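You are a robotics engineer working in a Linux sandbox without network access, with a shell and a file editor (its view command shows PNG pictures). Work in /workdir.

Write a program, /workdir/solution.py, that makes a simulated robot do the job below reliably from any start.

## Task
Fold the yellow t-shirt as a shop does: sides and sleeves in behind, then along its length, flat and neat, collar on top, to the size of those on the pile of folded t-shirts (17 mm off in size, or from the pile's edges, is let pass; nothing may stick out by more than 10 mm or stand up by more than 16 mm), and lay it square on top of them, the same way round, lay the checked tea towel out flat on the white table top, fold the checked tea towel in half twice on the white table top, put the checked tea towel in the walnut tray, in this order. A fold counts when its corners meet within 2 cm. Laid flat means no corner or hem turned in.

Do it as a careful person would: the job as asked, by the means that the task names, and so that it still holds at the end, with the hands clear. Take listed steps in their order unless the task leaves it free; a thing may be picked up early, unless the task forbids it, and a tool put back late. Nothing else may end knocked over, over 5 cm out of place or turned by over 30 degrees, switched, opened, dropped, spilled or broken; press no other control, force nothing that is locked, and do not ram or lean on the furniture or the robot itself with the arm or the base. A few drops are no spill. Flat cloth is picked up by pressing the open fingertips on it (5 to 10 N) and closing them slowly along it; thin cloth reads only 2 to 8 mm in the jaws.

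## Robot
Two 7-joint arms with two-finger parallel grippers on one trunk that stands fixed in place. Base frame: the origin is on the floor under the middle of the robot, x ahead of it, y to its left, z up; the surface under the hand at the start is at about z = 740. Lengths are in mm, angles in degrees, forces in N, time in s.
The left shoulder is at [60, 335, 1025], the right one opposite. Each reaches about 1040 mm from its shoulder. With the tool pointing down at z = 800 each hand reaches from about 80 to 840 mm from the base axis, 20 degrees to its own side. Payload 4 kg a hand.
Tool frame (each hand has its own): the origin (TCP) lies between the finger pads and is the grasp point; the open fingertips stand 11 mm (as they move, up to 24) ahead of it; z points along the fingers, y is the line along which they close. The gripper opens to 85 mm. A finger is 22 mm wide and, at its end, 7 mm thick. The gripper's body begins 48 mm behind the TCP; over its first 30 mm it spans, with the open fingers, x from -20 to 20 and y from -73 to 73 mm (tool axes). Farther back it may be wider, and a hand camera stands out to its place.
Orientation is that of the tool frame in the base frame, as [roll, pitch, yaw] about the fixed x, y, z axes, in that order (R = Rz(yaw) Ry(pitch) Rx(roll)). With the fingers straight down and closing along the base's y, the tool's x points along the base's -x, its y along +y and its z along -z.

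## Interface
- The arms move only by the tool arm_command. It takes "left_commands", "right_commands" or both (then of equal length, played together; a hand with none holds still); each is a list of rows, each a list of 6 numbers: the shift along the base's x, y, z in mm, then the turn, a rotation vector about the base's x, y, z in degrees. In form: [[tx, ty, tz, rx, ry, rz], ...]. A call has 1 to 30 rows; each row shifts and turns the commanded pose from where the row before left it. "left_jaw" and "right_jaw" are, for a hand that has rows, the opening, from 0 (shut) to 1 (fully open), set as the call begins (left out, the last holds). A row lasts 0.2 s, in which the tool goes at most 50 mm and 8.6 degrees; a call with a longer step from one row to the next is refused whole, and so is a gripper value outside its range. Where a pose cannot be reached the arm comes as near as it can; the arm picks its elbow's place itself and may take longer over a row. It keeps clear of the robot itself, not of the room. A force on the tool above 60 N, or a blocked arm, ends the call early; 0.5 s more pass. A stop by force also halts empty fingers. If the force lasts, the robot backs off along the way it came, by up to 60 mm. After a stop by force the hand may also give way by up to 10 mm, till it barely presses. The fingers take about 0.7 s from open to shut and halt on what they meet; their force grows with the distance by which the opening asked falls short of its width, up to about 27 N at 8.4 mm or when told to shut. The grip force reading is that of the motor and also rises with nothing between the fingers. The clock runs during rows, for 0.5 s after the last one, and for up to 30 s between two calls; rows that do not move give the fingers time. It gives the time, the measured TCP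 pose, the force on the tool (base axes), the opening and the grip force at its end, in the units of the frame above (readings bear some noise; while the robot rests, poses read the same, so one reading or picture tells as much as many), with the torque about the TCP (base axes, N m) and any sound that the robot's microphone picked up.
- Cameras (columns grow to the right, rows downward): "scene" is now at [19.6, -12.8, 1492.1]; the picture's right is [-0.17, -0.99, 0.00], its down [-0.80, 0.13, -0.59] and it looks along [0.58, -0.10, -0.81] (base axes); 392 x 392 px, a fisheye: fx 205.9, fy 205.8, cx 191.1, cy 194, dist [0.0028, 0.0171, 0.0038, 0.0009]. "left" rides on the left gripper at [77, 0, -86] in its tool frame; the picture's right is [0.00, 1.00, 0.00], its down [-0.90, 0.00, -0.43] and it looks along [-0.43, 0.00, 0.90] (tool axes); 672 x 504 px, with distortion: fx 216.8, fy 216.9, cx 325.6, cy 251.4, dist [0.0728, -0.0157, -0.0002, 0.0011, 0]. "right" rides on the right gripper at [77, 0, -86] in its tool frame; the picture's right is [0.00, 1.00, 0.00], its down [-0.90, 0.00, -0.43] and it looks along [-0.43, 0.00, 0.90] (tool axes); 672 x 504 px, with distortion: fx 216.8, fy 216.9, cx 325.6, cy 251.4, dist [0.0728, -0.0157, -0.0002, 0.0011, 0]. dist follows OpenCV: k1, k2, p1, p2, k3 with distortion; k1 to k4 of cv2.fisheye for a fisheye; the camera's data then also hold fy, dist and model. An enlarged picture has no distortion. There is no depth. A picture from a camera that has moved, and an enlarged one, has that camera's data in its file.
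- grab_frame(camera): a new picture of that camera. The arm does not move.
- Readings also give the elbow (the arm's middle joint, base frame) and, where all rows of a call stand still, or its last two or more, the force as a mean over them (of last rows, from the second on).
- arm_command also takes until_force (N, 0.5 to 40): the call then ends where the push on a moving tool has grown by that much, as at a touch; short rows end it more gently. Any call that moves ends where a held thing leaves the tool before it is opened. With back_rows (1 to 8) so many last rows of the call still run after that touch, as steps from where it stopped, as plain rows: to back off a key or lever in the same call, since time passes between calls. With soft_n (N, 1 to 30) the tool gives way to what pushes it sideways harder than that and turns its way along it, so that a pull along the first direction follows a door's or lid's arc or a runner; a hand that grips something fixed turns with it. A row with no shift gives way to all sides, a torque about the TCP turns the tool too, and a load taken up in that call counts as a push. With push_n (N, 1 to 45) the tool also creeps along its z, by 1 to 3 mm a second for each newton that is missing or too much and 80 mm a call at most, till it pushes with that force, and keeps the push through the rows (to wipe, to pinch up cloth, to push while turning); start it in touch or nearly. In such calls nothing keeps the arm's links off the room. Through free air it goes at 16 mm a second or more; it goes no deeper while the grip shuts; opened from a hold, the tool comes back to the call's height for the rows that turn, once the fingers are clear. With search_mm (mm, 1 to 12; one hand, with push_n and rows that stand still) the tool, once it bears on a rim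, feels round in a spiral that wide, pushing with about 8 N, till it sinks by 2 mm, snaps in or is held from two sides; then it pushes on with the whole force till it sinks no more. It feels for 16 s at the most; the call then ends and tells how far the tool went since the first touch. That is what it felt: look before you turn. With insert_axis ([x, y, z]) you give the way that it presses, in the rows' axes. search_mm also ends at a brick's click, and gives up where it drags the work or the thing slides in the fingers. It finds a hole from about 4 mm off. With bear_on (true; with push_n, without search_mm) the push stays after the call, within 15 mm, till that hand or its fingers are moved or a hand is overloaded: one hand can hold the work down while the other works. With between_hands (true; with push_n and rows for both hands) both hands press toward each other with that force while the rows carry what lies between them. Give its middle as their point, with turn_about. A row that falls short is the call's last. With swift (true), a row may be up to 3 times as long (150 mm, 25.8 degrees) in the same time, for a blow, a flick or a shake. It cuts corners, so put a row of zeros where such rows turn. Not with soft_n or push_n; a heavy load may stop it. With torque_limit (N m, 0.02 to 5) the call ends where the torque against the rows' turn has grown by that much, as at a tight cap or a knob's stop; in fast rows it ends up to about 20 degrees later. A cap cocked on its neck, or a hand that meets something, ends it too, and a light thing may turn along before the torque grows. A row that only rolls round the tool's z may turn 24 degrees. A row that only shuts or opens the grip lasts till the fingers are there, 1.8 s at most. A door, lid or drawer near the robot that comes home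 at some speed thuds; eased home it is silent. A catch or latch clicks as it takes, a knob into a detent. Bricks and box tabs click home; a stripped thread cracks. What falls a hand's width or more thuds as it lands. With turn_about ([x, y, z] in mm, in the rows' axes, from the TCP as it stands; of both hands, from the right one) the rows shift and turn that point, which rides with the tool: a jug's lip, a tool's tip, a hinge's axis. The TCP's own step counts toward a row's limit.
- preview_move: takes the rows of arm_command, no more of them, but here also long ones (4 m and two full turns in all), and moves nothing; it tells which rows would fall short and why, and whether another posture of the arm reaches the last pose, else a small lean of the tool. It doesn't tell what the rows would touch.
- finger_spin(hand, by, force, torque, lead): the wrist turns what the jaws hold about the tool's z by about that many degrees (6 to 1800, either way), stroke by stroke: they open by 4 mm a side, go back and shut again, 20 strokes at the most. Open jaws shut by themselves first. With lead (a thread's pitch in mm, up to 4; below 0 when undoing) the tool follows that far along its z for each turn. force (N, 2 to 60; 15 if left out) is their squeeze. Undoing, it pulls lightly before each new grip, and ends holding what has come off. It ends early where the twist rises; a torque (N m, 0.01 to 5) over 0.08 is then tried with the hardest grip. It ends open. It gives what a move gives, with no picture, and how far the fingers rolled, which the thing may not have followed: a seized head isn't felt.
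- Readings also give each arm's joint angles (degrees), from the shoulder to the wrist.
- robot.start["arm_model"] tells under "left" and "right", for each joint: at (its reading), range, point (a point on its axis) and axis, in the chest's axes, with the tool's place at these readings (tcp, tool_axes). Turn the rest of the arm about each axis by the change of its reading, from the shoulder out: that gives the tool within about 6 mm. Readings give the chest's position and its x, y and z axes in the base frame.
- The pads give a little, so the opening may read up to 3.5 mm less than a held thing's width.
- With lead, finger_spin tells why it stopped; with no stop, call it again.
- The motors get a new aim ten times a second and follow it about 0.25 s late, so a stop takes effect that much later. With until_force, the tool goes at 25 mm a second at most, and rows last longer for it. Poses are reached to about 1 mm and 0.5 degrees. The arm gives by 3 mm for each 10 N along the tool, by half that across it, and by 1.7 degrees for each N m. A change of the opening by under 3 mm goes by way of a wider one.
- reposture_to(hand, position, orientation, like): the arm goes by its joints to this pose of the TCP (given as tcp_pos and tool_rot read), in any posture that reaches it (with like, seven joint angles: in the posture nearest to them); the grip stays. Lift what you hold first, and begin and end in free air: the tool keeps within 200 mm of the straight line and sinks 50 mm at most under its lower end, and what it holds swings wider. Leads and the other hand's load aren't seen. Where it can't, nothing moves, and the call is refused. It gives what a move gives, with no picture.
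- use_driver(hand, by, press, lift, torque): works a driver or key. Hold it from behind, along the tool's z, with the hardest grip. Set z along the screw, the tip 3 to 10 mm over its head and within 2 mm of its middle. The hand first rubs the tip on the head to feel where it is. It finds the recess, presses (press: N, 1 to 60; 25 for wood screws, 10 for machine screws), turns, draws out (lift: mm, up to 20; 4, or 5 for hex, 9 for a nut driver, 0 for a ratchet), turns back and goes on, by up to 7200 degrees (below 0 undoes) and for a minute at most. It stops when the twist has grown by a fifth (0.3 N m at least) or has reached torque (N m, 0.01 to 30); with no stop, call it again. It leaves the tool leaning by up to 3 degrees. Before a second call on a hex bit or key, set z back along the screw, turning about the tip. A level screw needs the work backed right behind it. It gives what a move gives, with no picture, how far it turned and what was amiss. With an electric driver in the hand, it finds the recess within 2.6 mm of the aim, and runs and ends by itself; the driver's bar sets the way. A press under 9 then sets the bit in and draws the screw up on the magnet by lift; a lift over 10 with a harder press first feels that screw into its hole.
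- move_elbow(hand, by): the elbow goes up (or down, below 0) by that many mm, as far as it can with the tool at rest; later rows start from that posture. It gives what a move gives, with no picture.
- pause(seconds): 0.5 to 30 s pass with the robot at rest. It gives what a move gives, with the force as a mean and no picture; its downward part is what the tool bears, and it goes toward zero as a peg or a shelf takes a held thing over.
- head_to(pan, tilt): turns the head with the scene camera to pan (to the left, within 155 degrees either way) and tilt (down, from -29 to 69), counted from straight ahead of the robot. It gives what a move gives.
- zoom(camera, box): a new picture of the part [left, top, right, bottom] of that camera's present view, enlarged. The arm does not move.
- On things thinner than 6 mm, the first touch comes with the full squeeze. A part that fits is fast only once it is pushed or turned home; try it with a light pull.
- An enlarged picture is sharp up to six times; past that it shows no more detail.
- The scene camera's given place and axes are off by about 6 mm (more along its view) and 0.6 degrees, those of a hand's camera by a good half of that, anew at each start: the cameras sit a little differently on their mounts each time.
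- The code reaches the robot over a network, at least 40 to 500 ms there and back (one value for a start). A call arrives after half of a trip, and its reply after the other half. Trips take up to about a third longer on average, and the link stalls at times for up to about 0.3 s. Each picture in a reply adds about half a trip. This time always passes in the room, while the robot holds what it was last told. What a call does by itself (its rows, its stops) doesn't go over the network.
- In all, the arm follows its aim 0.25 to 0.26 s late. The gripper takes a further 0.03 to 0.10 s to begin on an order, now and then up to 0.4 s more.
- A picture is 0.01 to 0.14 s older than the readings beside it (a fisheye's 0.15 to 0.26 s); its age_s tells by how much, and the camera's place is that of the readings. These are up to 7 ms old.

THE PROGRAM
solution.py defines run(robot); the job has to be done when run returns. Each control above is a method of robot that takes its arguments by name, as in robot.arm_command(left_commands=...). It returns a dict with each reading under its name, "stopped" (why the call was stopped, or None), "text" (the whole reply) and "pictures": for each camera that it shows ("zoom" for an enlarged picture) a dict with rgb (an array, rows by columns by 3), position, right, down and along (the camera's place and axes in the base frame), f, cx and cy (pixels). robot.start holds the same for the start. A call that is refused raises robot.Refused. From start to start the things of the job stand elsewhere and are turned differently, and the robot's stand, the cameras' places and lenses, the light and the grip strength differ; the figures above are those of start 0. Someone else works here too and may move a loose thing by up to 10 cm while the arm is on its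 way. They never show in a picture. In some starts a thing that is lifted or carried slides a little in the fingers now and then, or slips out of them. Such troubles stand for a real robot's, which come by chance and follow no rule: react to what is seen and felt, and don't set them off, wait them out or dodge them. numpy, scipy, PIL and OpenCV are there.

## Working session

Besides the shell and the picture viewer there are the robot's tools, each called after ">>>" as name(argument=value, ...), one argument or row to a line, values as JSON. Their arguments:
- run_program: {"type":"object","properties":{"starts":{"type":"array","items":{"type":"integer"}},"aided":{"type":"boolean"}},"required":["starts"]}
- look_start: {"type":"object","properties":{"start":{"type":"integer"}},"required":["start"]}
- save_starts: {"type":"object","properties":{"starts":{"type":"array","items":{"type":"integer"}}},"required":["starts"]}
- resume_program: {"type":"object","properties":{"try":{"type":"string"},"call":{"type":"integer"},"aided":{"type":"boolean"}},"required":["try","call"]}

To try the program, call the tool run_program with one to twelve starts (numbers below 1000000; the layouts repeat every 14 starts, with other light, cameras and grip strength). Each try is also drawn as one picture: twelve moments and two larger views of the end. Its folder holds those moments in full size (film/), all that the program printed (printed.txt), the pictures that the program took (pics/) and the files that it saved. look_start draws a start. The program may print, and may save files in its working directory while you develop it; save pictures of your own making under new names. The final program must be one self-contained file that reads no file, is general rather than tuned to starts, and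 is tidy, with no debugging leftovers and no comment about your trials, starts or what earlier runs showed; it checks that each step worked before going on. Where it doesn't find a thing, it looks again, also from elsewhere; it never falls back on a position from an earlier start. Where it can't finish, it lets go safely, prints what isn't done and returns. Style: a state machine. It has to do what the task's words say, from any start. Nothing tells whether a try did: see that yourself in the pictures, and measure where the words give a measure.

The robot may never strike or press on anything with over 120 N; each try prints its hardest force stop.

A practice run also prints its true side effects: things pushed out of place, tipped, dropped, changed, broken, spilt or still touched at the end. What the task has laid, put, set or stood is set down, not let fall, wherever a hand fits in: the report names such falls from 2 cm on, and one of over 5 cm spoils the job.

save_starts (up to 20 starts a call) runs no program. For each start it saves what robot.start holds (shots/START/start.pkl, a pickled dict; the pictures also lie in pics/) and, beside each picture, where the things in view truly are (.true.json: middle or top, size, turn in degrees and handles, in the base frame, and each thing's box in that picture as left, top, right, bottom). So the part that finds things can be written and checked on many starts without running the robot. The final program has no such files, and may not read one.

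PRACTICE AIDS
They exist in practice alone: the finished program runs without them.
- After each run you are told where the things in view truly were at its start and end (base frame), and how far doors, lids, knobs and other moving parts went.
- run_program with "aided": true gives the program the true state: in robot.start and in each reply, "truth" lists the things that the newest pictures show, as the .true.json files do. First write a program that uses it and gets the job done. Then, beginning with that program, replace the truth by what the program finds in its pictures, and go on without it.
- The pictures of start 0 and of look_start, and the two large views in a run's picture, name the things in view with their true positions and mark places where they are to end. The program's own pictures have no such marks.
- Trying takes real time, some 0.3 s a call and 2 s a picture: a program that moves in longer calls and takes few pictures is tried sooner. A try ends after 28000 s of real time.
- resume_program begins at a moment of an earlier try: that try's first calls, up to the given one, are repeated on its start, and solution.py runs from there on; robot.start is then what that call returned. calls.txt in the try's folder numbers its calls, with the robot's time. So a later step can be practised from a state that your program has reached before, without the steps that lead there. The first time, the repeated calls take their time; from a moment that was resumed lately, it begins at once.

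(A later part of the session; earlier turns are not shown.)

```bash
cd /workdir && cat src/c_vision.py src/d_towel_vision.py src/e_shirt_vision.py; cat /tmp/sk.py; cat /tmp/ed.py
```

```text
# ---------------------------------------------------------------- head camera

class Picture:
    """An enlarged picture, which has no distortion, with its camera's corrected place."""

    def __init__(self, data, correction):
        self.data = data
        self.position = data["position"] + correction[:3]
        axes = np.array([data["right"], data["down"], data["along"]])
        self.axes = Rotation.from_rotvec(correction[3:], degrees=True).apply(axes)

    def pixels(self, points):
        seen = (points - self.position) @ self.axes.T
        return seen[..., :2] / seen[..., 2:] * self.data["f"] + [self.data["cx"], self.data["cy"]]

    def colours(self, points):
        """Colours at a grid of points in space, and which of the points are in the picture."""
        rgb = self.data["rgb"]
        pixels = self.pixels(points).astype(np.float32)
        inside = ((pixels >= 0) & (pixels <= np.array(rgb.shape[1::-1]) - 1)).all(axis=-1)
        return cv2.remap(rgb, pixels, None, cv2.INTER_CUBIC, borderMode=cv2.BORDER_REPLICATE), inside


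class TopView:
    """A part of the table redrawn as from above: far is up, left is left."""

    def __init__(self, low, high, mm, height, camera):
        self.high, self.mm, self.height, self.camera = np.array(high, float), mm, height, camera
        self.shape = tuple(np.ceil((self.high - low) / mm).astype(int))
        self.points = self.high - np.moveaxis(np.indices(self.shape), 0, -1) * mm
        self.rgb = self.value = self.warmth = self.yellowness = None

    def paint(self, rgb):
        """Take colours that are scaled so that the table is grey."""
        self.rgb = rgb
        logs = np.log(cv2.GaussianBlur(rgb, (0, 0), 0.8) + 0.03)
        self.value = rgb.max(axis=-1)
        self.warmth = logs[..., 0] - logs[..., 1]
        self.yellowness = logs[..., 1] - logs[..., 2]

    def place(self, columns_rows):
        return self.high - np.asarray(columns_rows, float)[..., ::-1] * self.mm

    def pixel(self, points):
        return ((self.high - points) / self.mm)[..., ::-1]

    def read(self, image, points):
        at = np.moveaxis(self.pixel(np.atleast_2d(points))[..., ::-1], -1, 0)
        return ndimage.map_coordinates(image, at, order=0 if image.dtype == bool else 1, mode="nearest")

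    def disc(self, radius):
        size = 2 * max(1, round(radius / self.mm)) + 1
        return cv2.getStructuringElement(cv2.MORPH_ELLIPSE, (size, size))

    def opened(self, mask, radius):
        return cv2.morphologyEx(mask.astype(np.uint8), cv2.MORPH_OPEN, self.disc(radius)) > 0

    def closed(self, mask, radius):
        return cv2.morphologyEx(mask.astype(np.uint8), cv2.MORPH_CLOSE, self.disc(radius)) > 0

    def grown(self, mask, radius):
        return cv2.dilate(mask.astype(np.uint8), self.disc(radius)) > 0

    def blurred(self, image, sigma):
        return cv2.GaussianBlur(image.astype(np.float32), (0, 0), sigma / self.mm)

    def filled(self, polygon):
        corners = np.round(self.pixel(polygon) * 8).astype(np.int32)
        return cv2.fillPoly(np.zeros(self.shape, np.uint8), [corners], 1, shift=3) > 0

    def area(self, mask):
        return mask.sum() * self.mm ** 2

    def outline(self, mask, step=2.0):
        """The mask's border, counter-clockwise as seen from above."""
        contours, _ = cv2.findContours(mask.astype(np.uint8), cv2.RETR_EXTERNAL, cv2.CHAIN_APPROX_NONE)
        border = self.place(max(contours, key=cv2.contourArea)[:, 0])
        if cv2.contourArea(border.astype(np.float32), oriented=True) < 0:
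            border = border[::-1]
        border = resample(ndimage.gaussian_filter1d(border, 1.5, axis=0, mode="wrap"), step)
        return border + outward(border) * self.mm / 2

    def at_height(self, points, height):
        """Where things seen at these points are, if they are that high over the table."""
        shrink = (self.camera[2] - np.asarray(height, float)) / (self.camera[2] - self.height)
        return self.camera[:2] + (points - self.camera[:2]) * shrink[..., None]

    def footprint(self, mask, near_height, far_height):
        """Outline of a thick thing: its near side is seen at its foot, its far side at its top."""
        border = self.outline(mask)
        facing = (outward(border) * unit(border - self.camera[:2])).sum(axis=1)
        return self.at_height(border, np.interp(facing, [-0.15, 0.15], [near_height, far_height]))


def outward(border, reach=3):
    return -left_of(unit(np.roll(border, -reach, axis=0) - np.roll(border, reach, axis=0)))


def main_patch(mask, weight=None):
    """The connected part of a mask with the most weight, holes filled."""
    labels, count = ndimage.label(mask)
    if count == 0:
        return mask
    sums = ndimage.sum_labels(mask if weight is None else weight, labels, range(1, count + 1))
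    return ndimage.binary_fill_holes(labels == 1 + sums.argmax())


class Eye:
    """Looks with the head camera, which is aimed once and then calibrated on the fingertips."""

    def __init__(self, arms):
        self.arms = arms
        self.correction = np.zeros(6)
        self.grey = None
        arms.call("head_to", pan=0, tilt=50)
        self.wide = arms.call("grab_frame", camera="scene")["pictures"]["scene"]

    def camera(self):
        """The camera's place, its height counted from the table."""
        return self.wide["position"] + self.correction[:3] - [0, 0, self.arms.table_z]

    def picture(self, points):
        """An enlarged picture that shows these points in space."""
        wide = self.wide
        seen = (points - wide["position"]) @ np.array([wide["right"], wide["down"], wide["along"]]).T
        angle = np.arctan2(norm(seen[:, :2]), seen[:, 2])
        bent = angle * (1 + sum(k * angle ** (2 * i + 2) for i, k in enumerate(wide["dist"])))
        pixels = unit(seen[:, :2]) * bent[:, None] * wide["f"] + [wide["cx"], wide["cy"]]
        middle = (pixels.min(axis=0) + pixels.max(axis=0)) / 2
        half = max(28, np.ptp(pixels, axis=0).max() / 2 + 4)
        box = np.clip(np.r_[middle - half, middle + half], 0, len(wide["rgb"])).round()
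        reply = self.arms.call("zoom", camera="scene", box=box.astype(int).tolist())
        return Picture(reply["pictures"]["zoom"], self.correction)

    def top_view(self, low, high, mm=1.0, height=0.0, tile=400.0):
        """Put a top view together from pictures that each show about tile mm of the table."""
        low, high = np.array(low, float), np.array(high, float)
        counts = np.ceil((high - low) / [1.25 * tile, tile]).astype(int)
        pictures = []
        for cell in np.ndindex(*counts):
            corners = low + (cell + np.array([[0, 0], [0, 1], [1, 0], [1, 1]])) * (high - low) / counts
            pictures.append(self.picture(np.c_[corners, [self.arms.table_z + height] * 4]))
        return self.compose(pictures, TopView(low, high, mm, height, self.camera()))

    def compose(self, pictures, view):
        points = np.dstack([view.points, np.full(view.shape, self.arms.table_z + view.height)])
        rgb = np.zeros(view.shape + (3,), np.float32)
        nearest = np.full(view.shape, np.inf)
        for picture in pictures:
            colours, inside = picture.colours(points)
            off_centre = np.abs(picture.pixels(points) - len(picture.data["rgb"]) / 2).max(axis=-1)
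            better = inside & (off_centre < nearest)
            rgb[better], nearest[better] = colours[better], off_centre[better]
        view.paint(rgb / self.table_colour(rgb[np.isfinite(nearest)]).astype(np.float32))
        return view

    def table_colour(self, colours):
        """The table's colour among these: the commonest bright tint at first, later the like of it."""
        colours = colours[::5] + 1.0
        tints = -np.diff(np.log(colours), axis=1)
        if self.grey is None:
            bright = colours.min(axis=1) >= np.median(colours.min(axis=1))
            self.grey = np.median(colours[bright], axis=0)
        alike = norm(tints + np.diff(np.log(self.grey))) < 0.08
        return np.median(colours[alike], axis=0) if alike.mean() > 0.03 else self.grey

    def fingertip(self, hand):
        """(picture data, true point, its pixel) for the end of the dark line between the shut pads."""
        tip, turn = self.arms.measured(hand)
        side, across, down = turn.as_matrix().T
        mark, mm = tip - 11 * side, 0.25
        picture = self.picture(mark + np.array([[-25], [25]]))
        grid = np.arange(-45, 30, mm)[:, None, None] * down + np.arange(-30, 30, mm)[:, None] * across
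        grey = cv2.GaussianBlur(picture.colours(mark + grid)[0].mean(axis=-1), (0, 0), 1) + 8
        ridge = np.minimum(np.roll(grey, 9, axis=1), np.roll(grey, -9, axis=1)) - grey
        ridge[:, :9] = ridge[:, -9:] = 0
        row, column = np.unravel_index(ndimage.uniform_filter1d(ridge, 72, axis=0).argmax(), ridge.shape)
        line = ridge[:, max(0, column - 2):column + 3].max(axis=1)
        strength = np.median(line[max(0, row - 30):row + 30])
        if strength < 0.12 * grey[row, column]:
            return None
        end = row + np.argmax(np.cumsum(line[row:] - strength / 2))
        return picture.data, mark, picture.pixels(mark + grid[end, column])

    def calibrate(self, sightings):
        def errors(correction):
            misses = [(Picture(data, correction).pixels(mark) - pixel) / data["f"] * norm(mark - data["position"])
                      for data, mark, pixel in sightings]
            return np.r_[np.ravel(misses) / 0.6, correction / [7, 7, 7, 0.7, 0.7, 0.7]]

        self.correction = optimize.least_squares(errors, self.correction, loss="soft_l1", f_scale=1.5).x


# ---------------------------------------------------------------- finding things

def fit_box(border):
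    """The rectangle that a roughly rectangular outline follows; its heading runs along its length."""
    (x, y), size, angle = cv2.minAreaRect(border.astype(np.float32))
    box = Box((x, y), angle, size) if size[0] >= size[1] else Box((x, y), angle + 90, size[::-1])

    def errors(v):
        return Box(v[:2], v[2], v[3:]).beyond(border)

    v = optimize.least_squares(errors, np.r_[box.origin, box.angle, box.size], loss="cauchy", f_scale=2).x
    return Box(v[:2], v[2], v[3:])


def bounding_box(border, angle):
    local = Frame((0, 0), angle).local(border)
    middle = (local.min(axis=0) + local.max(axis=0)) / 2
    return Box(Frame((0, 0), angle).world(middle), angle, np.ptp(local, axis=0))


def find_table(view):
    xs, ys = np.moveaxis(view.points, -1, 0)
    plain = (np.hypot(view.warmth, view.yellowness) < 0.1) & (view.value > 0.45)
    white = main_patch(view.opened(plain & (xs < xs.max() - 150), 8))
    if view.area(white) < 2e5:
        raise Setback("the white table top is not in view")
    near = np.median(np.where(white, xs, np.inf).min(axis=0)[white.any(axis=0)]) + 14
    right, left = (sign * np.median(np.where(white, sign * ys, np.inf).min(axis=1)[white.any(axis=1)])
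                   for sign in (1, -1))
    return Box((near + TABLE_DEPTH / 2, (left + right) / 2), 0, (TABLE_DEPTH, left - right))


def shirt_mask(view, table):
    yellow = (view.yellowness > 0.45) & (view.yellowness > 1.5 * view.warmth) & (view.warmth > -0.1)
    return main_patch(view.opened(yellow & (table.beyond(view.points) < 60), 1.5))


def red_checks(view):
    return (view.warmth > 0.55) & (view.yellowness < 0.4 * view.warmth) & (view.value > 0.45)


def find_tray(view, table):
    brown = (view.warmth > 0.12) & (view.yellowness > -0.2) & (view.yellowness < 0.55) & (view.value < 0.8)
    brown &= table.beyond(view.points) < 8
    wood = main_patch(view.opened(ndimage.binary_fill_holes(view.closed(brown, 3)), 12), view.opened(brown, 16))
    if view.area(wood) < 2.5e4:
        raise Setback("the tray is not in view")
    hull = cv2.convexHull(view.points[wood].astype(np.float32))[:, 0]
    return fit_box(view.footprint(view.filled(hull), 0, TRAY_HEIGHT))


def collar_first(border):
    """The rectangle round a folded shirt, headed toward the end that the shoulders and neck notch."""
    angle = fit_box(border).angle
    for _ in range(2):
        box = bounding_box(border, angle)
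        local = box.local(border)
        sides = [local[(abs(local[:, 0]) < 0.36 * box.size[0]) & (sign * local[:, 1] > 0.3 * box.size[1])]
                 for sign in (1, -1)]
        slopes = [np.polyfit(*side.T, 1)[0] for side in sides if len(side) > 5]
        angle += np.degrees(np.arctan(np.mean(slopes or [0])))
    box = bounding_box(border, angle)
    local = box.local(border)
    notch = [-box.beyond(border[sign * local[:, 0] > 0.3 * box.size[0]]).mean() for sign in (1, -1)]
    return bounding_box(border, wrap(angle + (180 if notch[1] > notch[0] else 0)))


def pile_colours(view, table):
    return (np.hypot(view.warmth, view.yellowness) > 0.2) & (view.warmth < 0) & (table.beyond(view.points) < -8)


def find_pile(view, table, height):
    cool = pile_colours(view, table)
    pile = main_patch(view.opened(cool, 12))
    if view.area(pile) < 2e4:
        raise Setback("the pile is not in view")
    hue = np.degrees(np.arctan2(view.yellowness, -view.warmth))
    top = main_patch(view.opened(cool & view.grown(pile, 12) & (abs(hue - np.median(hue[pile])) < 35), 2))
    return collar_first(view.footprint(top, height - 11, height - 11))


# ---------------------------------------------------------------- reading the towel

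def towel_mask(view, table):
    """Red and pink checks, and the white ones that lie between them."""
    red = view.opened(red_checks(view) & (table.beyond(view.points) < 60), 1.5)
    tinted = (view.warmth > 0.14) & (view.yellowness < 0.55 * view.warmth)
    tinted &= view.grown(red, 1.3 * CHECK) & (view.value > 0.45) | view.grown(red, 3 * CHECK) & (view.value > 0.75)
    half = round(0.68 * CHECK / view.mm)
    padded = np.pad(view.opened(tinted, 1).astype(np.uint8), half + 1)
    bridged = padded.copy()
    for angle in range(0, 180, 10):
        line = np.zeros((2 * half + 1, 2 * half + 1), np.uint8)
        end = np.round(half * ray(angle)).astype(int)
        cv2.line(line, (half - end).tolist(), (half + end).tolist(), 1)
        bridged |= cv2.morphologyEx(padded, cv2.MORPH_CLOSE, line | line[::-1, ::-1])
    return main_patch(bridged[half + 1:-half - 1, half + 1:-half - 1] > 0, red)


def bright_part(view, mask):
    """A flat towel's mask without the dull wood beside it."""
    return main_patch(view.opened(mask & (view.value > 0.55 * np.median(view.value[mask])), 3))


def with_white_hems(view, mask, table):
    """The mask, grown to the smoothest line along which the brightness steps down to the table."""
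    border = view.outline(view.closed(mask, 6), 1.5)
    normals = unit(ndimage.gaussian_filter1d(outward(border), 4, axis=0, mode="wrap"))
    offsets = np.arange(-3, 15, 0.5)

    def across(shift):
        return border[:, None] + (offsets + shift)[:, None] * normals[:, None]

    red = np.log(view.blurred(view.rgb[..., 0], 0.7) + 0.05)
    step = np.clip(view.read(red, across(-1.5)) - view.read(red, across(1.5)), 0, 0.25)
    score = step * (table.beyond(across(5)) < 0) - 0.002 * abs(offsets)
    score -= np.clip(view.read(view.warmth * (view.value > 0.55), across(3)) - 0.1, 0, 0.2)
    bend = 0.03 * abs(offsets - offsets[:, None])
    totals = [score[0]]
    for row in score[1:]:
        totals.append(row + (totals[-1] - bend).max(axis=1))
    chosen = [totals[-1].argmax()]
    for total in totals[-2::-1]:
        chosen.append((total - bend[chosen[-1]]).argmax())
    return view.filled(border + (offsets[chosen[::-1], None] - view.mm) * normals)


class Cloth:
    """A cloth as it is seen lying on the table."""

    STEP = 2.0

    def __init__(self, view, mask, near_height=1.0, far_height=2.0):
        self.view, self.mask = view, mask
        self.border = view.footprint(mask, near_height, far_height)
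        self.area = cv2.contourArea(self.border.astype(np.float32))
        self.centre = view.points[mask].mean(axis=0)

    def extreme(self, direction):
        return self.border[(self.border @ direction).argmax()]

    def closest(self, point):
        return self.border[norm(self.border - point).argmin()]

    def inward(self, point, radius=45.0):
        """Direction from a point of the outline into the cloth."""
        cloth = self.view.points[self.mask]
        near = cloth[norm(cloth - point) < radius]
        return unit((near.mean(axis=0) if len(near) else self.centre) - point)

    def tip_grip(self, tip, depth):
        """(point, yaw) for a pinch across a tip of the outline."""
        inward = self.inward(tip)
        return tip + depth * inward, heading(inward)

    def crossing(self, frame, aside):
        """Where the cloth begins and ends on a line that runs along a frame's heading."""
        local = frame.local(self.border)
        along = local[abs(local[:, 1] - aside) < 6, 0]
        if not len(along):
            raise Setback("the cloth is not where it is to be folded")
        return along.min(), along.max()

    def side(self, frame, sign, spare=(30, 55)):
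        """The line that the left (1) or right (-1) side follows in a frame, and how far it strays from it."""
        local = frame.local(self.border)
        low, high = local.min(axis=0), local.max(axis=0)
        local = local[(local[:, 0] > low[0] + spare[0]) & (local[:, 0] < high[0] - spare[1])]
        local = local[sign * (local[:, 1] - (low[1] + high[1]) / 2) > 0]
        if len(local) < 20:
            raise Setback("the cloth has lost its shape")
        line = np.polyfit(*local.T, 1)
        return line, abs(local[:, 1] - np.polyval(line, local[:, 0])).max()


class Towel(Cloth):
    """Its hems run with the checks, so they can be told from most folds."""

    def __init__(self, view, mask, table, thickness=2.0):
        super().__init__(view, with_white_hems(view, mask, table), thickness / 3, thickness)
        down, right = np.gradient(view.blurred(np.sqrt(np.clip(view.warmth, 0.02, 1)), 1.5))
        slope = (down + 1j * right) * ~view.grown(~self.mask, 4)
        weave = slope ** 4 / (abs(slope) ** 2 + 1e-12)
        self.weave = [view.blurred(part, 3) for part in (weave.real, weave.imag, abs(weave))]
        self.box = fit_box(self.border)
        self.corners = np.array([self.extreme(ray(self.box.angle + a)) for a in (45, 135, 225, 315)])

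    def along(self, index, mm):
        """The point that far along the outline from one of its points."""
        return self.border[(index + np.round(np.divide(mm, self.STEP)).astype(int)) % len(self.border)]

    def tips(self):
        """Indices of the points at which the outline turns sharply."""
        index = np.arange(len(self.border))
        turn = sum(wrap(heading(self.along(index, mm) - self.border) - heading(self.border - self.along(index, -mm)))
                   for mm in (16, 32, 48)) / 3
        return index[(turn == ndimage.maximum_filter1d(turn, 41, mode="wrap")) & (turn > 28)]

    def with_checks(self, start, end):
        """1 where the checks just inside a stretch of the outline run along it, 0 where they run askew."""
        strip = np.linspace(start, end, 40)[:, None] + np.arange(4, 30, 3)[:, None] * left_of(unit(end - start))
        real, imaginary, total = (self.view.read(part, strip).sum() for part in self.weave)
        askew = wrap(heading([real, imaginary]) / 4 - heading(end - start), 90)
        return np.exp(-(askew / 12) ** 2) * min(1.0, np.hypot(real, imaginary) / (0.14 * total + 1e-9))

    def corner_likeness(self, tip):
        a, b, c, d = self.along(tip, [-70, -14, 14, 70])
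        square = np.exp(-((wrap(heading(d - c) - heading(b - a)) - 90) / 28) ** 2)
        return square * min(self.with_checks(a, b), self.with_checks(c, d))

    def hem_likeness(self, first, last):
        """From 0 to 1, how much the outline from one tip to another is straight and runs with the checks."""
        start, end = self.border[[first, last]]
        between = np.roll(self.border, -first, axis=0)[:(last - first) % len(self.border) + 1]
        bulge = -Frame(start, heading(end - start)).local(between)[:, 1]
        thirds = between[np.linspace(0, len(between) - 1, 4).astype(int)]
        checks = np.mean([self.with_checks(*part) for part in itertools.pairwise(thirds)])
        return checks * np.exp(-(bulge.max() / 32) ** 2 - (bulge.min() / 55) ** 2)

    def hems(self):
        """(score, end, end) for the stretches that may be a whole hem, likeliest first."""
        corner = {tip: self.corner_likeness(tip) for tip in self.tips()}
        found = []
        for first, last in itertools.permutations(corner, 2):
            length = norm(self.border[first] - self.border[last])
            if 190 < length < TOWEL_SIZE[0] + 20:
                whole = np.exp(-(abs(length + 8 - TOWEL_SIZE).min() / 28) ** 2)
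                ends = corner[first] + corner[last] + 0.7 * whole + length / 1400
                found.append((ends * self.hem_likeness(first, last), *self.border[[first, last]]))
        return sorted(found, key=lambda hem: -hem[0])

    def side_lengths(self):
        """Between the corners: a row of length and width for each pair of opposite sides."""
        return norm(self.corners - np.roll(self.corners, -1, axis=0)).reshape(2, 2)

    def side_lines(self):
        """The lines that the ends (0) and the sides (1) of the box follow, by (axis, sign)."""
        local = self.box.local(self.border)
        lines = {}
        for axis, sign in itertools.product((0, 1), (1, -1)):
            side = local[(sign * local[:, axis] > 0) & (abs(local[:, 1 - axis]) < 0.35 * self.box.size[1 - axis])]
            lines[axis, sign] = np.polyfit(side[:, 1 - axis], side[:, axis], 1)
        return lines

    def skew(self):
        """By how much the first diagonal is longer than the second, going by the sides and by the corners."""
        slant = sum(slope for slope, _ in self.side_lines().values())
        by_sides = slant * TOWEL_SIZE.prod() / norm(TOWEL_SIZE)
        return 0.6 * by_sides - 0.4 * np.diff(norm(self.corners[:2] - self.corners[2:]))[0]

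    def corner_losses(self):
        """How far the cloth falls short of each point at which two of its sides would meet."""
        local, lines = self.box.local(self.border), self.side_lines()
        losses = []
        for a, b in ((1, 1), (-1, 1), (-1, -1), (1, -1)):
            meet = np.linalg.solve([[1, -lines[0, a][0]], [-lines[1, b][0], 1]], [lines[0, a][1], lines[1, b][1]])
            losses.append(((meet - local) @ unit([a, b])).min())
        return np.array(losses)


# ---------------------------------------------------------------- reading the shirt
# Pattern points are (from the hem toward the collar, to the left of the middle).

SHIRT_LENGTH, HEM_HALF, SLEEVE_TIP = 435.0, 151.0, np.array([342.0, 243.0])
PATTERN = {
    "hem": [(0, HEM_HALF), (0, 0)],
    "waist": [(110, 153), (0, HEM_HALF)],
    "chest": [(235, 156), (110, 153)],
    "shoulder": [(428, 62), (395, 130)],
    "collar": [(421, 0), (424, 28), (SHIRT_LENGTH, 50), (428, 62)],
}


def pattern_edge(part):
    """Rows of [point, outward direction] along a part of the flat shirt's outline, both halves."""
    rows = []
    for start, end in itertools.pairwise(np.array(PATTERN[part], float)):
        for point in np.linspace(start, end, 2 * round(norm(end - start) / 9) + 1)[1::2]:
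            rows.append([*point, *-left_of(unit(end - start))])
    return np.vstack([rows, np.array(rows) * [1, -1, 1, -1]])


class Shirt(Cloth):
    """Parts of its outline are recognised by laying the pattern on it."""

    TURN_WEIGHT = 14.0

    def __init__(self, view, mask, floor=0.0, thickness=5.0):
        super().__init__(view, mask, floor + thickness / 3, floor + thickness)
        self.tree = cKDTree(np.c_[self.border, self.TURN_WEIGHT * outward(self.border)])
        self.print_shows = view.area(mask & (view.warmth > 0.75) & ~view.grown(~mask, 6)) > 150

    def nearest(self, frame, edge):
        apart, index = self.tree.query(np.c_[frame.world(edge[:, :2]), self.TURN_WEIGHT * edge[:, 2:] @ frame.axes])
        return apart, self.border[index]

    def match(self, frame, *parts):
        """From 0 to 1, how well the worst half of these parts is met."""
        misses = (self.nearest(frame, pattern_edge(part))[0].reshape(2, -1) for part in parts)
        return min(np.exp(-(miss / 12) ** 2).mean(axis=1).min() for miss in misses)

    def refine(self, frame, edge):
        for reach in np.geomspace(40, 8, 14):
            apart, seen = self.nearest(frame, edge)
            weight = 1 / (1 + (apart / reach) ** 2) ** 2
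            middle, seen_middle = (np.average(points, axis=0, weights=weight) for points in (edge[:, :2], seen))
            spread = ((edge[:, :2] - middle).T * weight) @ (seen - seen_middle)
            angle = heading([np.trace(spread), spread[0, 1] - spread[1, 0]])
            frame = Frame(seen_middle - Frame((0, 0), angle).world(middle), angle)
        return frame

    def fit(self, *parts):
        """The pattern's frame in which these parts lie best on the outline."""
        edge = np.vstack([pattern_edge(part) for part in parts])
        frames = []
        for angle in range(0, 360, 20):
            along = Frame(self.centre, angle).local(self.border)[:, 0]
            back = along.min() if "hem" in parts else along.max() - SHIRT_LENGTH
            frames += [self.refine(Frame(Frame(self.centre, angle).world([back, aside]), angle), edge)
                       for aside in (-50, 0, 50)]
        return max(frames, key=lambda frame: np.exp(-(self.nearest(frame, edge)[0] / 10) ** 2).mean())

    def folded_box(self, frame):
        """The rectangle round the folded shirt, turned from the frame's heading to run with its sides."""
        slope = np.mean([self.side(frame, sign)[0][0] for sign in (1, -1)])
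        return bounding_box(self.border, frame.angle + np.degrees(np.arctan(slope)))


import sys, os, time, types, numpy as np
sys.path.insert(0, '/workdir/dev'); sys.path.insert(0, '/tmp'); from fake import Fake; from far import g, load
Box = g['Box']; D = g['DevBench']; D.held = D.top = D.dump = lambda *a: None; r = g['rnd']; R = g['SPHERE_RADII']
out = []; fw = g['Arms'].first_workable
def first(s, plans):
    out.append('%.0f/%d' % (min([c for c, _ in plans] or [-1]), len(plans))); p = fw(s, plans)
    S = [np.array([s.spheres(h, s.within_reach(h, q)) for q in t]) for h, t in p.items()]
    gap = (np.linalg.norm(S[0][:, :, None] - S[1][:, None], axis=-1) - R[:, None] - R).min(axis=(1, 2))
    out.append(str({h[0]: r(t[0][[0,1,3,4,5]]) for h, t in p.items()}).replace(' ', '') + str(r(gap))); return p
g['Arms'].first_workable = first
j = g['Job'](g['Spy'](Fake(67))); b = j.bench; b.table = Box((697, 0), 0, (690, 1190)); b.state = 'x'; b.pile = b.tray = Box((500, -900), 0, (10, 10))
def towel(c, a, size):
    box = Box(c, a, size); t = g['Towel'].__new__(g['Towel']); t.box = box; t.corners = box.corners(); t.border = g['resample'](t.corners, 2); t.centre = box.origin; return t
for x, y, a in ((594, 199, 4), (615, 148, 0), (615, 148, -8), (615, 148, 8), (615, 98, 0), (615, 20, 0), (560, 220, 90), (560, 170, 90), (560, 80, 90)):
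    j.towel = t = towel((x, y), a, (436, 294)); print(x, y, a)
    for hem in range(4):
        out.clear(); j.arms.withdraw(); j.stroke_side(t.corners[[hem, (hem + 1) % 4]], 50 if hem % 2 else 95, 22)
        if (hem % 2 == 0) == (a < 45): print('   ', hem, *out)

def edit(p, *pairs):
    s = open(p).read()
    for a, b in pairs:
        assert s.count(a) == 1, (p, a)
        s = s.replace(a, b)
    open(p, 'w').write(s)
def between(p, a, b, new):
    s = open(p).read(); i = s.index(a); j = s.index(b, i); open(p, 'w').write(s[:i] + new + s[j:])
```

```bash
cd /workdir && cat dev/harness.py; ls runs | tail -16; cat runs/022*/printed.txt | head -30; cat runs/022*/log.txt | tail -50 | cut -c1-260
```

```text
# ---- development harness
import time, pickle, json, traceback
SH, TW = 'yellow t-shirt', 'checked tea towel'
LOG = open('log.txt', 'a')
def log(*a):
    print(*a, file=LOG, flush=True)
def rnd(v, n=0):
    v = np.round(np.asarray(v, float), n)
    return (v.astype(int) if n == 0 else v).tolist()
class Spy:
    def __init__(s, robot):
        s._r = robot; s.start = robot.start; s.Refused = robot.Refused; s.truth = {}; s.n = 0; s.t0 = time.time()
        s._t(robot.start)
    def _t(s, r):
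        for t in r.get('truth') or []: s.truth[t['name']] = t
    def show(s, name):
        t = s.truth.get(name)
        if t: log('   T', name[:6], {k: rnd(t[k], 2 if k == 'lies_open' else 0) for k in ('own_corners', 'neck', 'lies_open', 'top_z', 'corners', 'centre', 'yaw') if k in t})
    def __getattr__(s, name):
        f = getattr(s._r, name)
        def g(**k):
            t = time.time()
            try: r = f(**k)
            except s.Refused as e:
                log('REFUSED', name, e); raise
            s.n += 1; s._t(r)
            msg = '%d %s real %.1f (%.0f)' % (s.n, name, time.time() - t, time.time() - s.t0)
            if 'left_tcp_pos' in r:
                n = max([len(v) for a, v in k.items() if a.endswith('commands')] + [0])
                msg += ' sim %.1f rows %d %s %s' % (r['time_s'], n, {a: (round(v, 2) if isinstance(v, float) else v) for a, v in k.items() if not isinstance(v, list)} or '', r['stopped'] or '')
                for h in HANDS:
                    if h + '_commands' in k or k.get('hand') == h:
                        msg += '\n      %s %s F%s w%.1f g%.0f q%s' % (h[0], rnd(r[h + '_tcp_pos'], 1), rnd(r.get(h + '_mean force', r[h + '_contact_force']), 1), r[h + '_gripper_width'], r[h + '_finger_force'], rnd(r[h + '_joint angles']))
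                for l in r['text'].split('\n'):
                    if not l.startswith(('left_', 'right_', 'time_s', 'chest', 'head', 'left joints', 'right joints', 'stopped')): msg += '\n     !! ' + l
            elif name == 'preview_move': msg += ' ' + r['text']
            for c, p in r['pictures'].items():
                cv2.imwrite('c%03d_%s.png' % (s.n, k.get('camera', c)), p['rgb'][:, :, ::-1])
                json.dump({a: (np.asarray(v).tolist()) for a, v in p.items() if a != 'rgb'}, open('c%03d_%s.json' % (s.n, k.get('camera', c)), 'w'))
            log(msg)
            return r
        return g
SHIRT_XY = [(770,341),(789,308),(799,521),(796,297),(786,136),(809,328),(794,323),(778,440),(787,250),(785,367),(787,184),(773,509),(780,293),(793,504)]
def start_number():
    import os, re
    return int(re.search(r'start(\d+)', os.getcwd()).group(1))
019_start151
019_start153
020_start67
021_start154
021_start156
021_start158
021_start160
021_start161
021_start164
021_start165
021_start167
021_start170
021_start175
021_start179
021_start181
022_start67
left hand): the arm was blocked (arm near the other arm); the commanded pose is now the measured one
   T checke {'own_corners': [[389, 39, 746], [364, 334, 745], [801, 356, 746], [820, 62, 745]], 'lies_open': 0.99, 'top_z': 747, 'corners': [[364, 334, 745], [389, 39, 746], [820, 62, 745], [801, 356, 746]], 'centre': [594, 198, 741]}
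RES spread_ p1 c19 0.99 top 7 sides [2, 2, 1, -4] z [6, 5, 6, 5] D -11 vis 97 [-6, 0, -11, -5] [-1, -1, 1, -2] D -13
STATE smooth_towel call 19 sim 196.6 real 38
NOTE stroke 0
20 preview_move real 3.8 (42) right hand would fall short: row 7 (row 7: the arm would meet the other arm; short by 36.0 mm and 4.0 degrees; another posture of the arm reaches the last pose)
21 preview_move real 1.7 (44) right hand would fall short: row 7 (row 7: joint 4 at its end (1 is at the shoulder); short by 76.0 mm and 19.0 degrees; no clear posture reaches the last pose from here)
22 preview_move real 3.2 (47) left hand would fall short: row 7 (row 7: the arm would meet the other arm; short by 15.0 mm and 1.0 degrees; another posture of the arm reaches the last pose)
right hand would fall short: row 7 (row 7: the arm would meet the other arm; short by 20.0 mm and 2.0 degrees; another posture of the arm reaches the last pose)
23 preview_move real 1.7 (49) right hand would fall short: row 7 (row 7: joint 4 at its end (1 is at the shoulder); short by 76.0 mm and 19.0 degrees; no clear posture reaches the last pose from here)
24 preview_move real 2.2 (51) every row is in reach
25 arm_command real 7.1 (58) sim 206.0 rows 21 {'left_jaw': 0.0, 'right_jaw': 0.0} 
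      l [702.9, 328.3, 769.6] F[0.1, 0.0, -0.6] w0.0 g21 q[6, 61, 14, 59, -14, 62, -88]
      r [463.2, 316.4, 771.0] F[-0.4, 0.2, 0.2] w0.0 g24 q[50, 74, -23, 33, 17, 65, 29]
26 arm_command real 2.9 (61) sim 207.2 rows 3 {'push_n': 6.0, 'bear_on': True} 
      l [703.2, 328.4, 765.3] F[-0.2, -0.2, 2.8] w0.0 g22 q[6, 61, 14, 59, -14, 61, -88]
      r [463.8, 318.8, 766.9] F[0.3, -0.4, 2.2] w0.0 g24 q[50, 74, -23, 32, 17, 65, 29]
27 arm_command real 3.9 (65) sim 208.4 rows 3 {'push_n': 6.0, 'bear_on': True} 
      l [703.2, 328.4, 765.2] F[-0.9, -0.2, 5.7] w0.0 g21 q[6, 61, 14, 59, -14, 61, -88]
      r [463.8, 319.2, 766.9] F[0.0, -1.3, 5.6] w0.0 g24 q[50, 74, -23, 32, 17, 65, 29]
28 arm_command real 9.3 (74) sim 211.0 rows 14 {'push_n': 2.0} stopped in row 10 (left hand): the arm was blocked (arm near the other arm); the commanded pose is now the measured one
      l [765.0, 335.1, 765.8] F[-0.3, -0.4, 1.3] w0.0 g21 q[3, 72, 14, 33, -14, 76, -91]
     !! the left forearm leant on something, up to 26 N
     !! stops so far: 1
SETBACK smooth_towel stopped in row 10 (left hand): the arm was blocked (arm near the other arm); the commanded pose is now the measured one
Traceback (most recent call last):
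  File "solution.py", line 2146, in run
    try: exp(robot)
         ~~~^^^^^^^
  File "solution.py", line 2173, in exp
    j = J(robot); j.quick(); j.peek(); j.smooth_towel(); j.peek(); j.halve_towel(); j.smooth_crease(); j.see_folded_towel()
                                       ~~~~~~~~~~~~~~^^
  File "solution.py", line 2137, in g
    try: return f()
                ~^^
  File "solution.py", line 1892, in smooth_towel
    self.stroke_side(towel.corners[[hem, (hem + 1) % 4]], 50 if hem % 2 else 95, 20 + shortfalls[hem] / 2)
    ~~~~~~~~~~~~~~~~^^^^^^^^^^^^^^^^^^^^^^^^^^^^^^^^^^^^^^^^^^^^^^^^^^^^^^^^^^^^^^^^^^^^^^^^^^^^^^^^^^^^^^
  File "solution.py", line 1882, in stroke_side
    self.bench.stroke_out(strokes(starts, ends + overruns * out + 8 * inward - starts, height))
    ~~~~~~~~~~~~~~~~~~~~~^^^^^^^^^^^^^^^^^^^^^^^^^^^^^^^^^^^^^^^^^^^^^^^^^^^^^^^^^^^^^^^^^^^^^^
  File "solution.py", line 1276, in stroke_out
    arms.slide({"left": plan["left"]}, self.GLIDE)
    ~~~~~~~~~~^^^^^^^^^^^^^^^^^^^^^^^^^^^^^^^^^^^^
  File "solution.py", line 434, in slide
    self.move(*as_path(tracks, 0, 1) * 2, *as_path(tracks, 1, step=10), push_n=press)
    ~~~~~~~~~^^^^^^^^^^^^^^^^^^^^^^^^^^^^^^^^^^^^^^^^^^^^^^^^^^^^^^^^^^^^^^^^^^^^^^^^
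  File "solution.py", line 296, in move
    raise Setback(reply["stopped"] or "a hand fell short of its path")
<run_path>.Setback: stopped in row 10 (left hand): the arm was blocked (arm near the other arm); the commanded pose is now the measured one
```

```bash
cd /workdir && cat dev/fake4.py; cat dev/fake6.py; cat /tmp/far.py | head -20
```

```text
# scripted dry run of the state machine: checks planning per layout
import sys, os, cv2, time, numpy as np
sys.path.insert(0, '/workdir/dev'); from fake import Fake
YC = {0:-40,1:-40,2:110,3:-90,4:-190,5:-40,6:-90,7:10,8:-90,9:-40,10:-190,11:110,12:-90,13:110}
PILE = {0:(603,-457,28),1:(478,-412,4),2:(585,-280,14),3:(492,-458,4),4:(535,-590,15),5:(581,-371,-2),6:(523,-525,-13),7:(511,-268,-2),8:(495,-508,2),9:(579,-348,13),10:(557,-553,22),11:(475,-215,2),12:(488,-487,3),13:(573,-301,3)}
TRAY = {0:(645,-80,111),1:(787,-297,177),2:(691,42,20),3:(767,-448,2),4:(726,-250,28),5:(579,-39,111),6:(736,-183,23),7:(787,-357,76),8:(760,-307,77),9:(683,-14,107),10:(556,-193,8),11:(738,-218,90),12:(754,-424,80),13:(649,109,145)}
def synth(g, pts):
    v = g['TopView'](pts.min(0) - 40, pts.max(0) + 40, 1.0, 0, np.array([20, 0, 750.])); m = v.filled(pts)
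    rgb = np.ones(v.shape + (3,), np.float32); rgb[m] *= 1.2
    c = np.linalg.norm(v.points - pts.mean(0), axis=-1) < 15; rgb[c] = (1.2, .2, .2); v.paint(rgb); return v, m
def go(n, verbose):
    d = f'/tmp/fake_start{n}'; os.system(f'rm -rf {d}; mkdir {d}'); os.chdir(d)
    g = {'__name__': 'sol'}; exec(compile(open('/workdir/solution.py').read(), '/workdir/solution.py', 'exec'), g)
    Box, Fr = g['Box'], g['Frame']; D = g['DevBench']; D.held = D.hung = D.top = D.calibrate = D.dump = D.close_view = lambda *a: None; L = n % 14; p = PILE[L]
    W = dict(pile=Box(p[:2], p[2] + 90, (223, 182)), tray=Box(TRAY[L][:2], TRAY[L][2], (270, 194)), heap=np.array([500., YC[L] + 360]), sheap=np.array([790., YC[L] + 370]), n={})
    out = []
    def overview(B):
        B.arms.withdraw(); B.table = Box((699, YC[L]), 0, (690, 1190)); B.cloth_borders = {}
        if 'towelpts' in W: B.cloth_borders['towel'] = g['resample'](W['towelpts'], 12)
        else: B.cloth_borders['towel'] = W['heap'] + 105 * g['ray'](np.arange(0, 360, 15))
        if B.state in ('survey', 'park_tray'): B.cloth_borders['shirt'] = W['sheap'] + 110 * g['ray'](np.arange(0, 360, 15))
        return 1
    D.overview = overview; g['find_pile'] = lambda *a: W['pile']; g['find_tray'] = lambda *a: W['tray']; g['Arms'].feel_height = lambda *a: 40
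    half = np.array([(-5,151),(262,157),(250,198),(342,243),(395,130),(428,62),(438,50),(421,0)], float); T = np.vstack([half, half[-2::-1] * [1, -1]])
    def look(B, name):
        B.arms.withdraw(); y0 = B.zone.origin[1]; s = B.state; i = W['n'][s] = W['n'].get(s, -1) + 1; J = W['job']
        if s == 'spread_shirt': pts = [np.array([[600, y0 + 100], [700, y0 - 110], [800, y0 + 100.]]), Fr((950, y0), 180).world(np.clip(T, [120, -300], 500)), Fr((812, y0), 180).world(T)][min(i, 2)]
        elif s == 'fold_second_side': W['F'] = J.shirt_frame; pts = W['F'].world(np.clip(T, [-9, -300], [500, 90]))
        elif s == 'fetch_pile': pts = W['F'].world(np.clip(T, [-9, -90], [500, 90]))
        elif name == 'shirt': pts = (W['pile'].corners() - [20, 0]) * 750 / 698 + [20, 0]
        elif s == 'spread_towel': raise g['Stop']('ok')
        elif s == 'x': pts = [W['heap'] + 100 * g['ray'](np.arange(0, 360, 72)), np.array([[580, y0 + 280], [520, y0], [580, y0 - 190], [640, y0.item()]]), Box((590, y0) if n % 2 else (660, y0), 90 * (n % 2), (436, 294)).corners()][min(i, 2)]
        elif s == 'quarter_towel': pts = Box(J.fold_edge.world([-100, 0]), J.fold_edge.angle, (218, 294)).corners()
        else: pts = W['towelpts'] = Box(J.fold_edge.world([-65, 0]), J.fold_edge.angle, (147, 218)).corners()
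        return synth(g, pts)
    D.look = look
    def intray(J): W['towelpts'] = W['tray'].corners(-30); return True
    g['Job'].towel_in_tray = intray
    init = g['Job'].__init__
    def ini(J, r): init(J, r); W['job'] = J
    g['Job'].__init__ = ini
    B0 = D.__mro__[1]; pp, sh, tg = B0.push_pile, B0.shift_heap, B0.tray_grips
    def push(B, goal): pp(B, goal); W['pile'] = Box(goal.origin, goal.angle, B.pile.size); out.append('pile->%s' % g['rnd'](np.r_[goal.origin, goal.angle]))
    def shift(B, a, b): sh(B, a, b); W['heap'] = b + [12, 0]; out.append('heap->%s' % g['rnd'](b))
    def grips(B, route): W['route'] = route; return tg(B, route)
    st = B0.slide_tray
    def slide(B, goals): st(B, goals); r = W['route']; W['tray'] = Box(r[-1, :2], r[-1, 2], B.tray.size); out.append('tray->%s/%d' % (g['rnd'](r[-1]), len(r)))
    D.push_pile, D.shift_heap, D.tray_grips, D.slide_tray = push, shift, grips, slide
    fw = g['Arms'].first_workable
    def first(s, plans):
        plan = fw(s, plans); out.append('%s:%.0f' % (W['job'].bench.state[5:8], min(c for c, _ in plans)))
        if verbose: print(out[-1], {h[0]: [g['rnd'](t[0]), g['rnd'](s.within_reach(h, t[-1]))] for h, t in plan.items()})
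        return plan
    g['Arms'].first_workable = first
    f = Fake(n); t = time.process_time(); g['run'](f); print(n, 'y0', W['job'].bench.zone.origin[1], 'sim %.0f cpu %.0f' % (f.t, time.process_time() - t), ' '.join(out)); os.system('grep FAULT log.txt')
if __name__ == '__main__':
    for n in map(int, sys.argv[1:]): go(n, len(sys.argv) == 2)
# dry run of the towel states with drawn towels
import sys, os, cv2, time, numpy as np
sys.path.insert(0, '/workdir/dev'); from fake import Fake; from fake4 import YC, PILE, TRAY
def go(n, bad):
    d = f'/tmp/fake_start{n}'; os.system(f'rm -rf {d}; mkdir {d}'); os.chdir(d)
    g = {'__name__': 'sol'}; exec(compile(open('/workdir/solution.py').read(), '/workdir/solution.py', 'exec'), g)
    Box, Fr = g['Box'], g['Frame']; D = g['DevBench']; D.held = D.hung = D.top = D.calibrate = D.dump = D.close_view = lambda *a: None; L = n % 14; p = PILE[L]
    W = dict(pile=Box(p[:2], p[2] + 90, (223, 182)), tray=Box(TRAY[L][:2], TRAY[L][2], (270, 194)), towel=Box((560, YC[L] + 360), 20, (260, 200)), bad=bad)
    def overview(B):
        B.arms.withdraw(); B.table = Box((699, YC[L]), 0, (690, 1190)); B.cloth_borders = {'towel': g['resample'](W['towel'].corners(), 12)}; return 1
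    D.overview = overview; g['find_pile'] = lambda *a: W['pile']; g['find_tray'] = lambda *a: W['tray']; g['Arms'].feel_height = lambda *a: 40
    def look(B, name):
        B.arms.withdraw(); b = W['towel']; pts = b.corners()
        v = g['TopView'](pts.min(0) - 40, pts.max(0) + 40, 1.0, 0, np.array([20, 0, 750.])); m = v.filled(pts)
        l = np.floor((b.local(v.points) + b.size / 2) / 21).astype(int) % 2; k = (1 - l).sum(-1)
        rgb = np.ones(v.shape + (3,), np.float32); rgb[m] = np.array([[1.2, 1.2, 1.2], [1.2, .8, .8], [1.1, .25, .25]])[k[m]]; v.paint(rgb); B.cloth_borders['towel'] = g['resample'](pts, 12)
        return v, g['towel_mask'](v, B.table)
    D.look = look; B0 = D.__mro__[1]; J = g['Job']; tg = B0.tray_grips
    def after(cls, name, f, base=None):
        o = getattr(base or cls, name)
        def w(s, *a, **k): r = o(s, *a, **k); f(s, *a); return r
        setattr(cls, name, w)
    def grips(B, route): W['route'] = route; return tg(B, route)
    D.tray_grips = grips
    after(D, 'slide_tray', lambda B, *a: W.update(tray=Box(W['route'][-1, :2], W['route'][-1, 2], B.tray.size)))
    after(D, 'lift_and_lay', lambda B, *a: W.update(towel=Box(B.spot(265), 88 * (n % 2), (436, 294))))
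    after(D, 'trail_out', lambda B, *a: W.update(towel=Box(B.spot(a[3] if len(a) > 3 else 230), 88, (436, 120))))
    after(D, 'fold_under', lambda B, *a: W.update(towel=Box(B.spot(160), 91, (294, 218))))
    after(D, 'fold_over', lambda B, *a: W.update(towel=Box(B.spot(200), 91, (218, 146))))
    def intray(B, *a): W.update(towel=Box(W['tray'].origin, 90, (218 + 60 * W['bad'], 146)), bad=0)
    after(D, 'lift_over_rim', intray)
    def slid(j, depth): s = j.folded_size() - 2; W.update(towel=Box((j.bench.spot(depth + s[0] / 2)[0], W['towel'].origin[1]), 0, s))
    after(J, 'slide_towel', slid)
    g['TowelJob'].res = lambda *a: None; g['J'].LENIENT = (); g['J'].return_tray = J.return_tray
    f = Fake(n); t = time.process_time(); j = g['J'](g['Spy'](f)); j.survey(); j.packet_offset = (1, 0, 0); j.run('park_tray')
    print(n, 'sim %.0f cpu %.0f' % (f.t, time.process_time() - t), flush=True); os.system("grep STATE log.txt | cut -d' ' -f2 | tr '\\n' ' '; echo")
for a in sys.argv[1:]: go(abs(int(a)), int(a) < 0)
import sys, glob, pickle, numpy as np, os
os.chdir('/tmp'); g = {'__name__': 'sol'}; exec(open('/workdir/solution.py').read(), g)
def load(f):
    d = pickle.load(open(glob.glob(f'/workdir/runs/{f}*.pkl')[0], 'rb')); rgb = d['rgb'].astype(np.float32)
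    v = g['TopView'](d['high'] - (np.array(rgb.shape[:2]) - 0.5) * d['mm'], d['high'], d['mm'], 0, d['camera']); v.paint(rgb); return v, g['Box'](d['table'][0], 0, d['table'][1]), d
if __name__ == '__main__':
  for f in sys.argv[1:]:
    v, T, d = load(f); t = g['Towel'](v, g['towel_mask'](v, T), T, 4); r = g['rnd']
    near, far = (np.array([t.extreme(g['ray'](way * s)) for s in (1, -1)]) for way in (135, 45))
    print(f, 'edge', r(T.origin[0] - 345), 'near', r(near), 'far', r(far), 'box', r(t.box.origin), r(t.box.angle), r(t.box.size), 'true', r(d['truth']['own_corners']))
```

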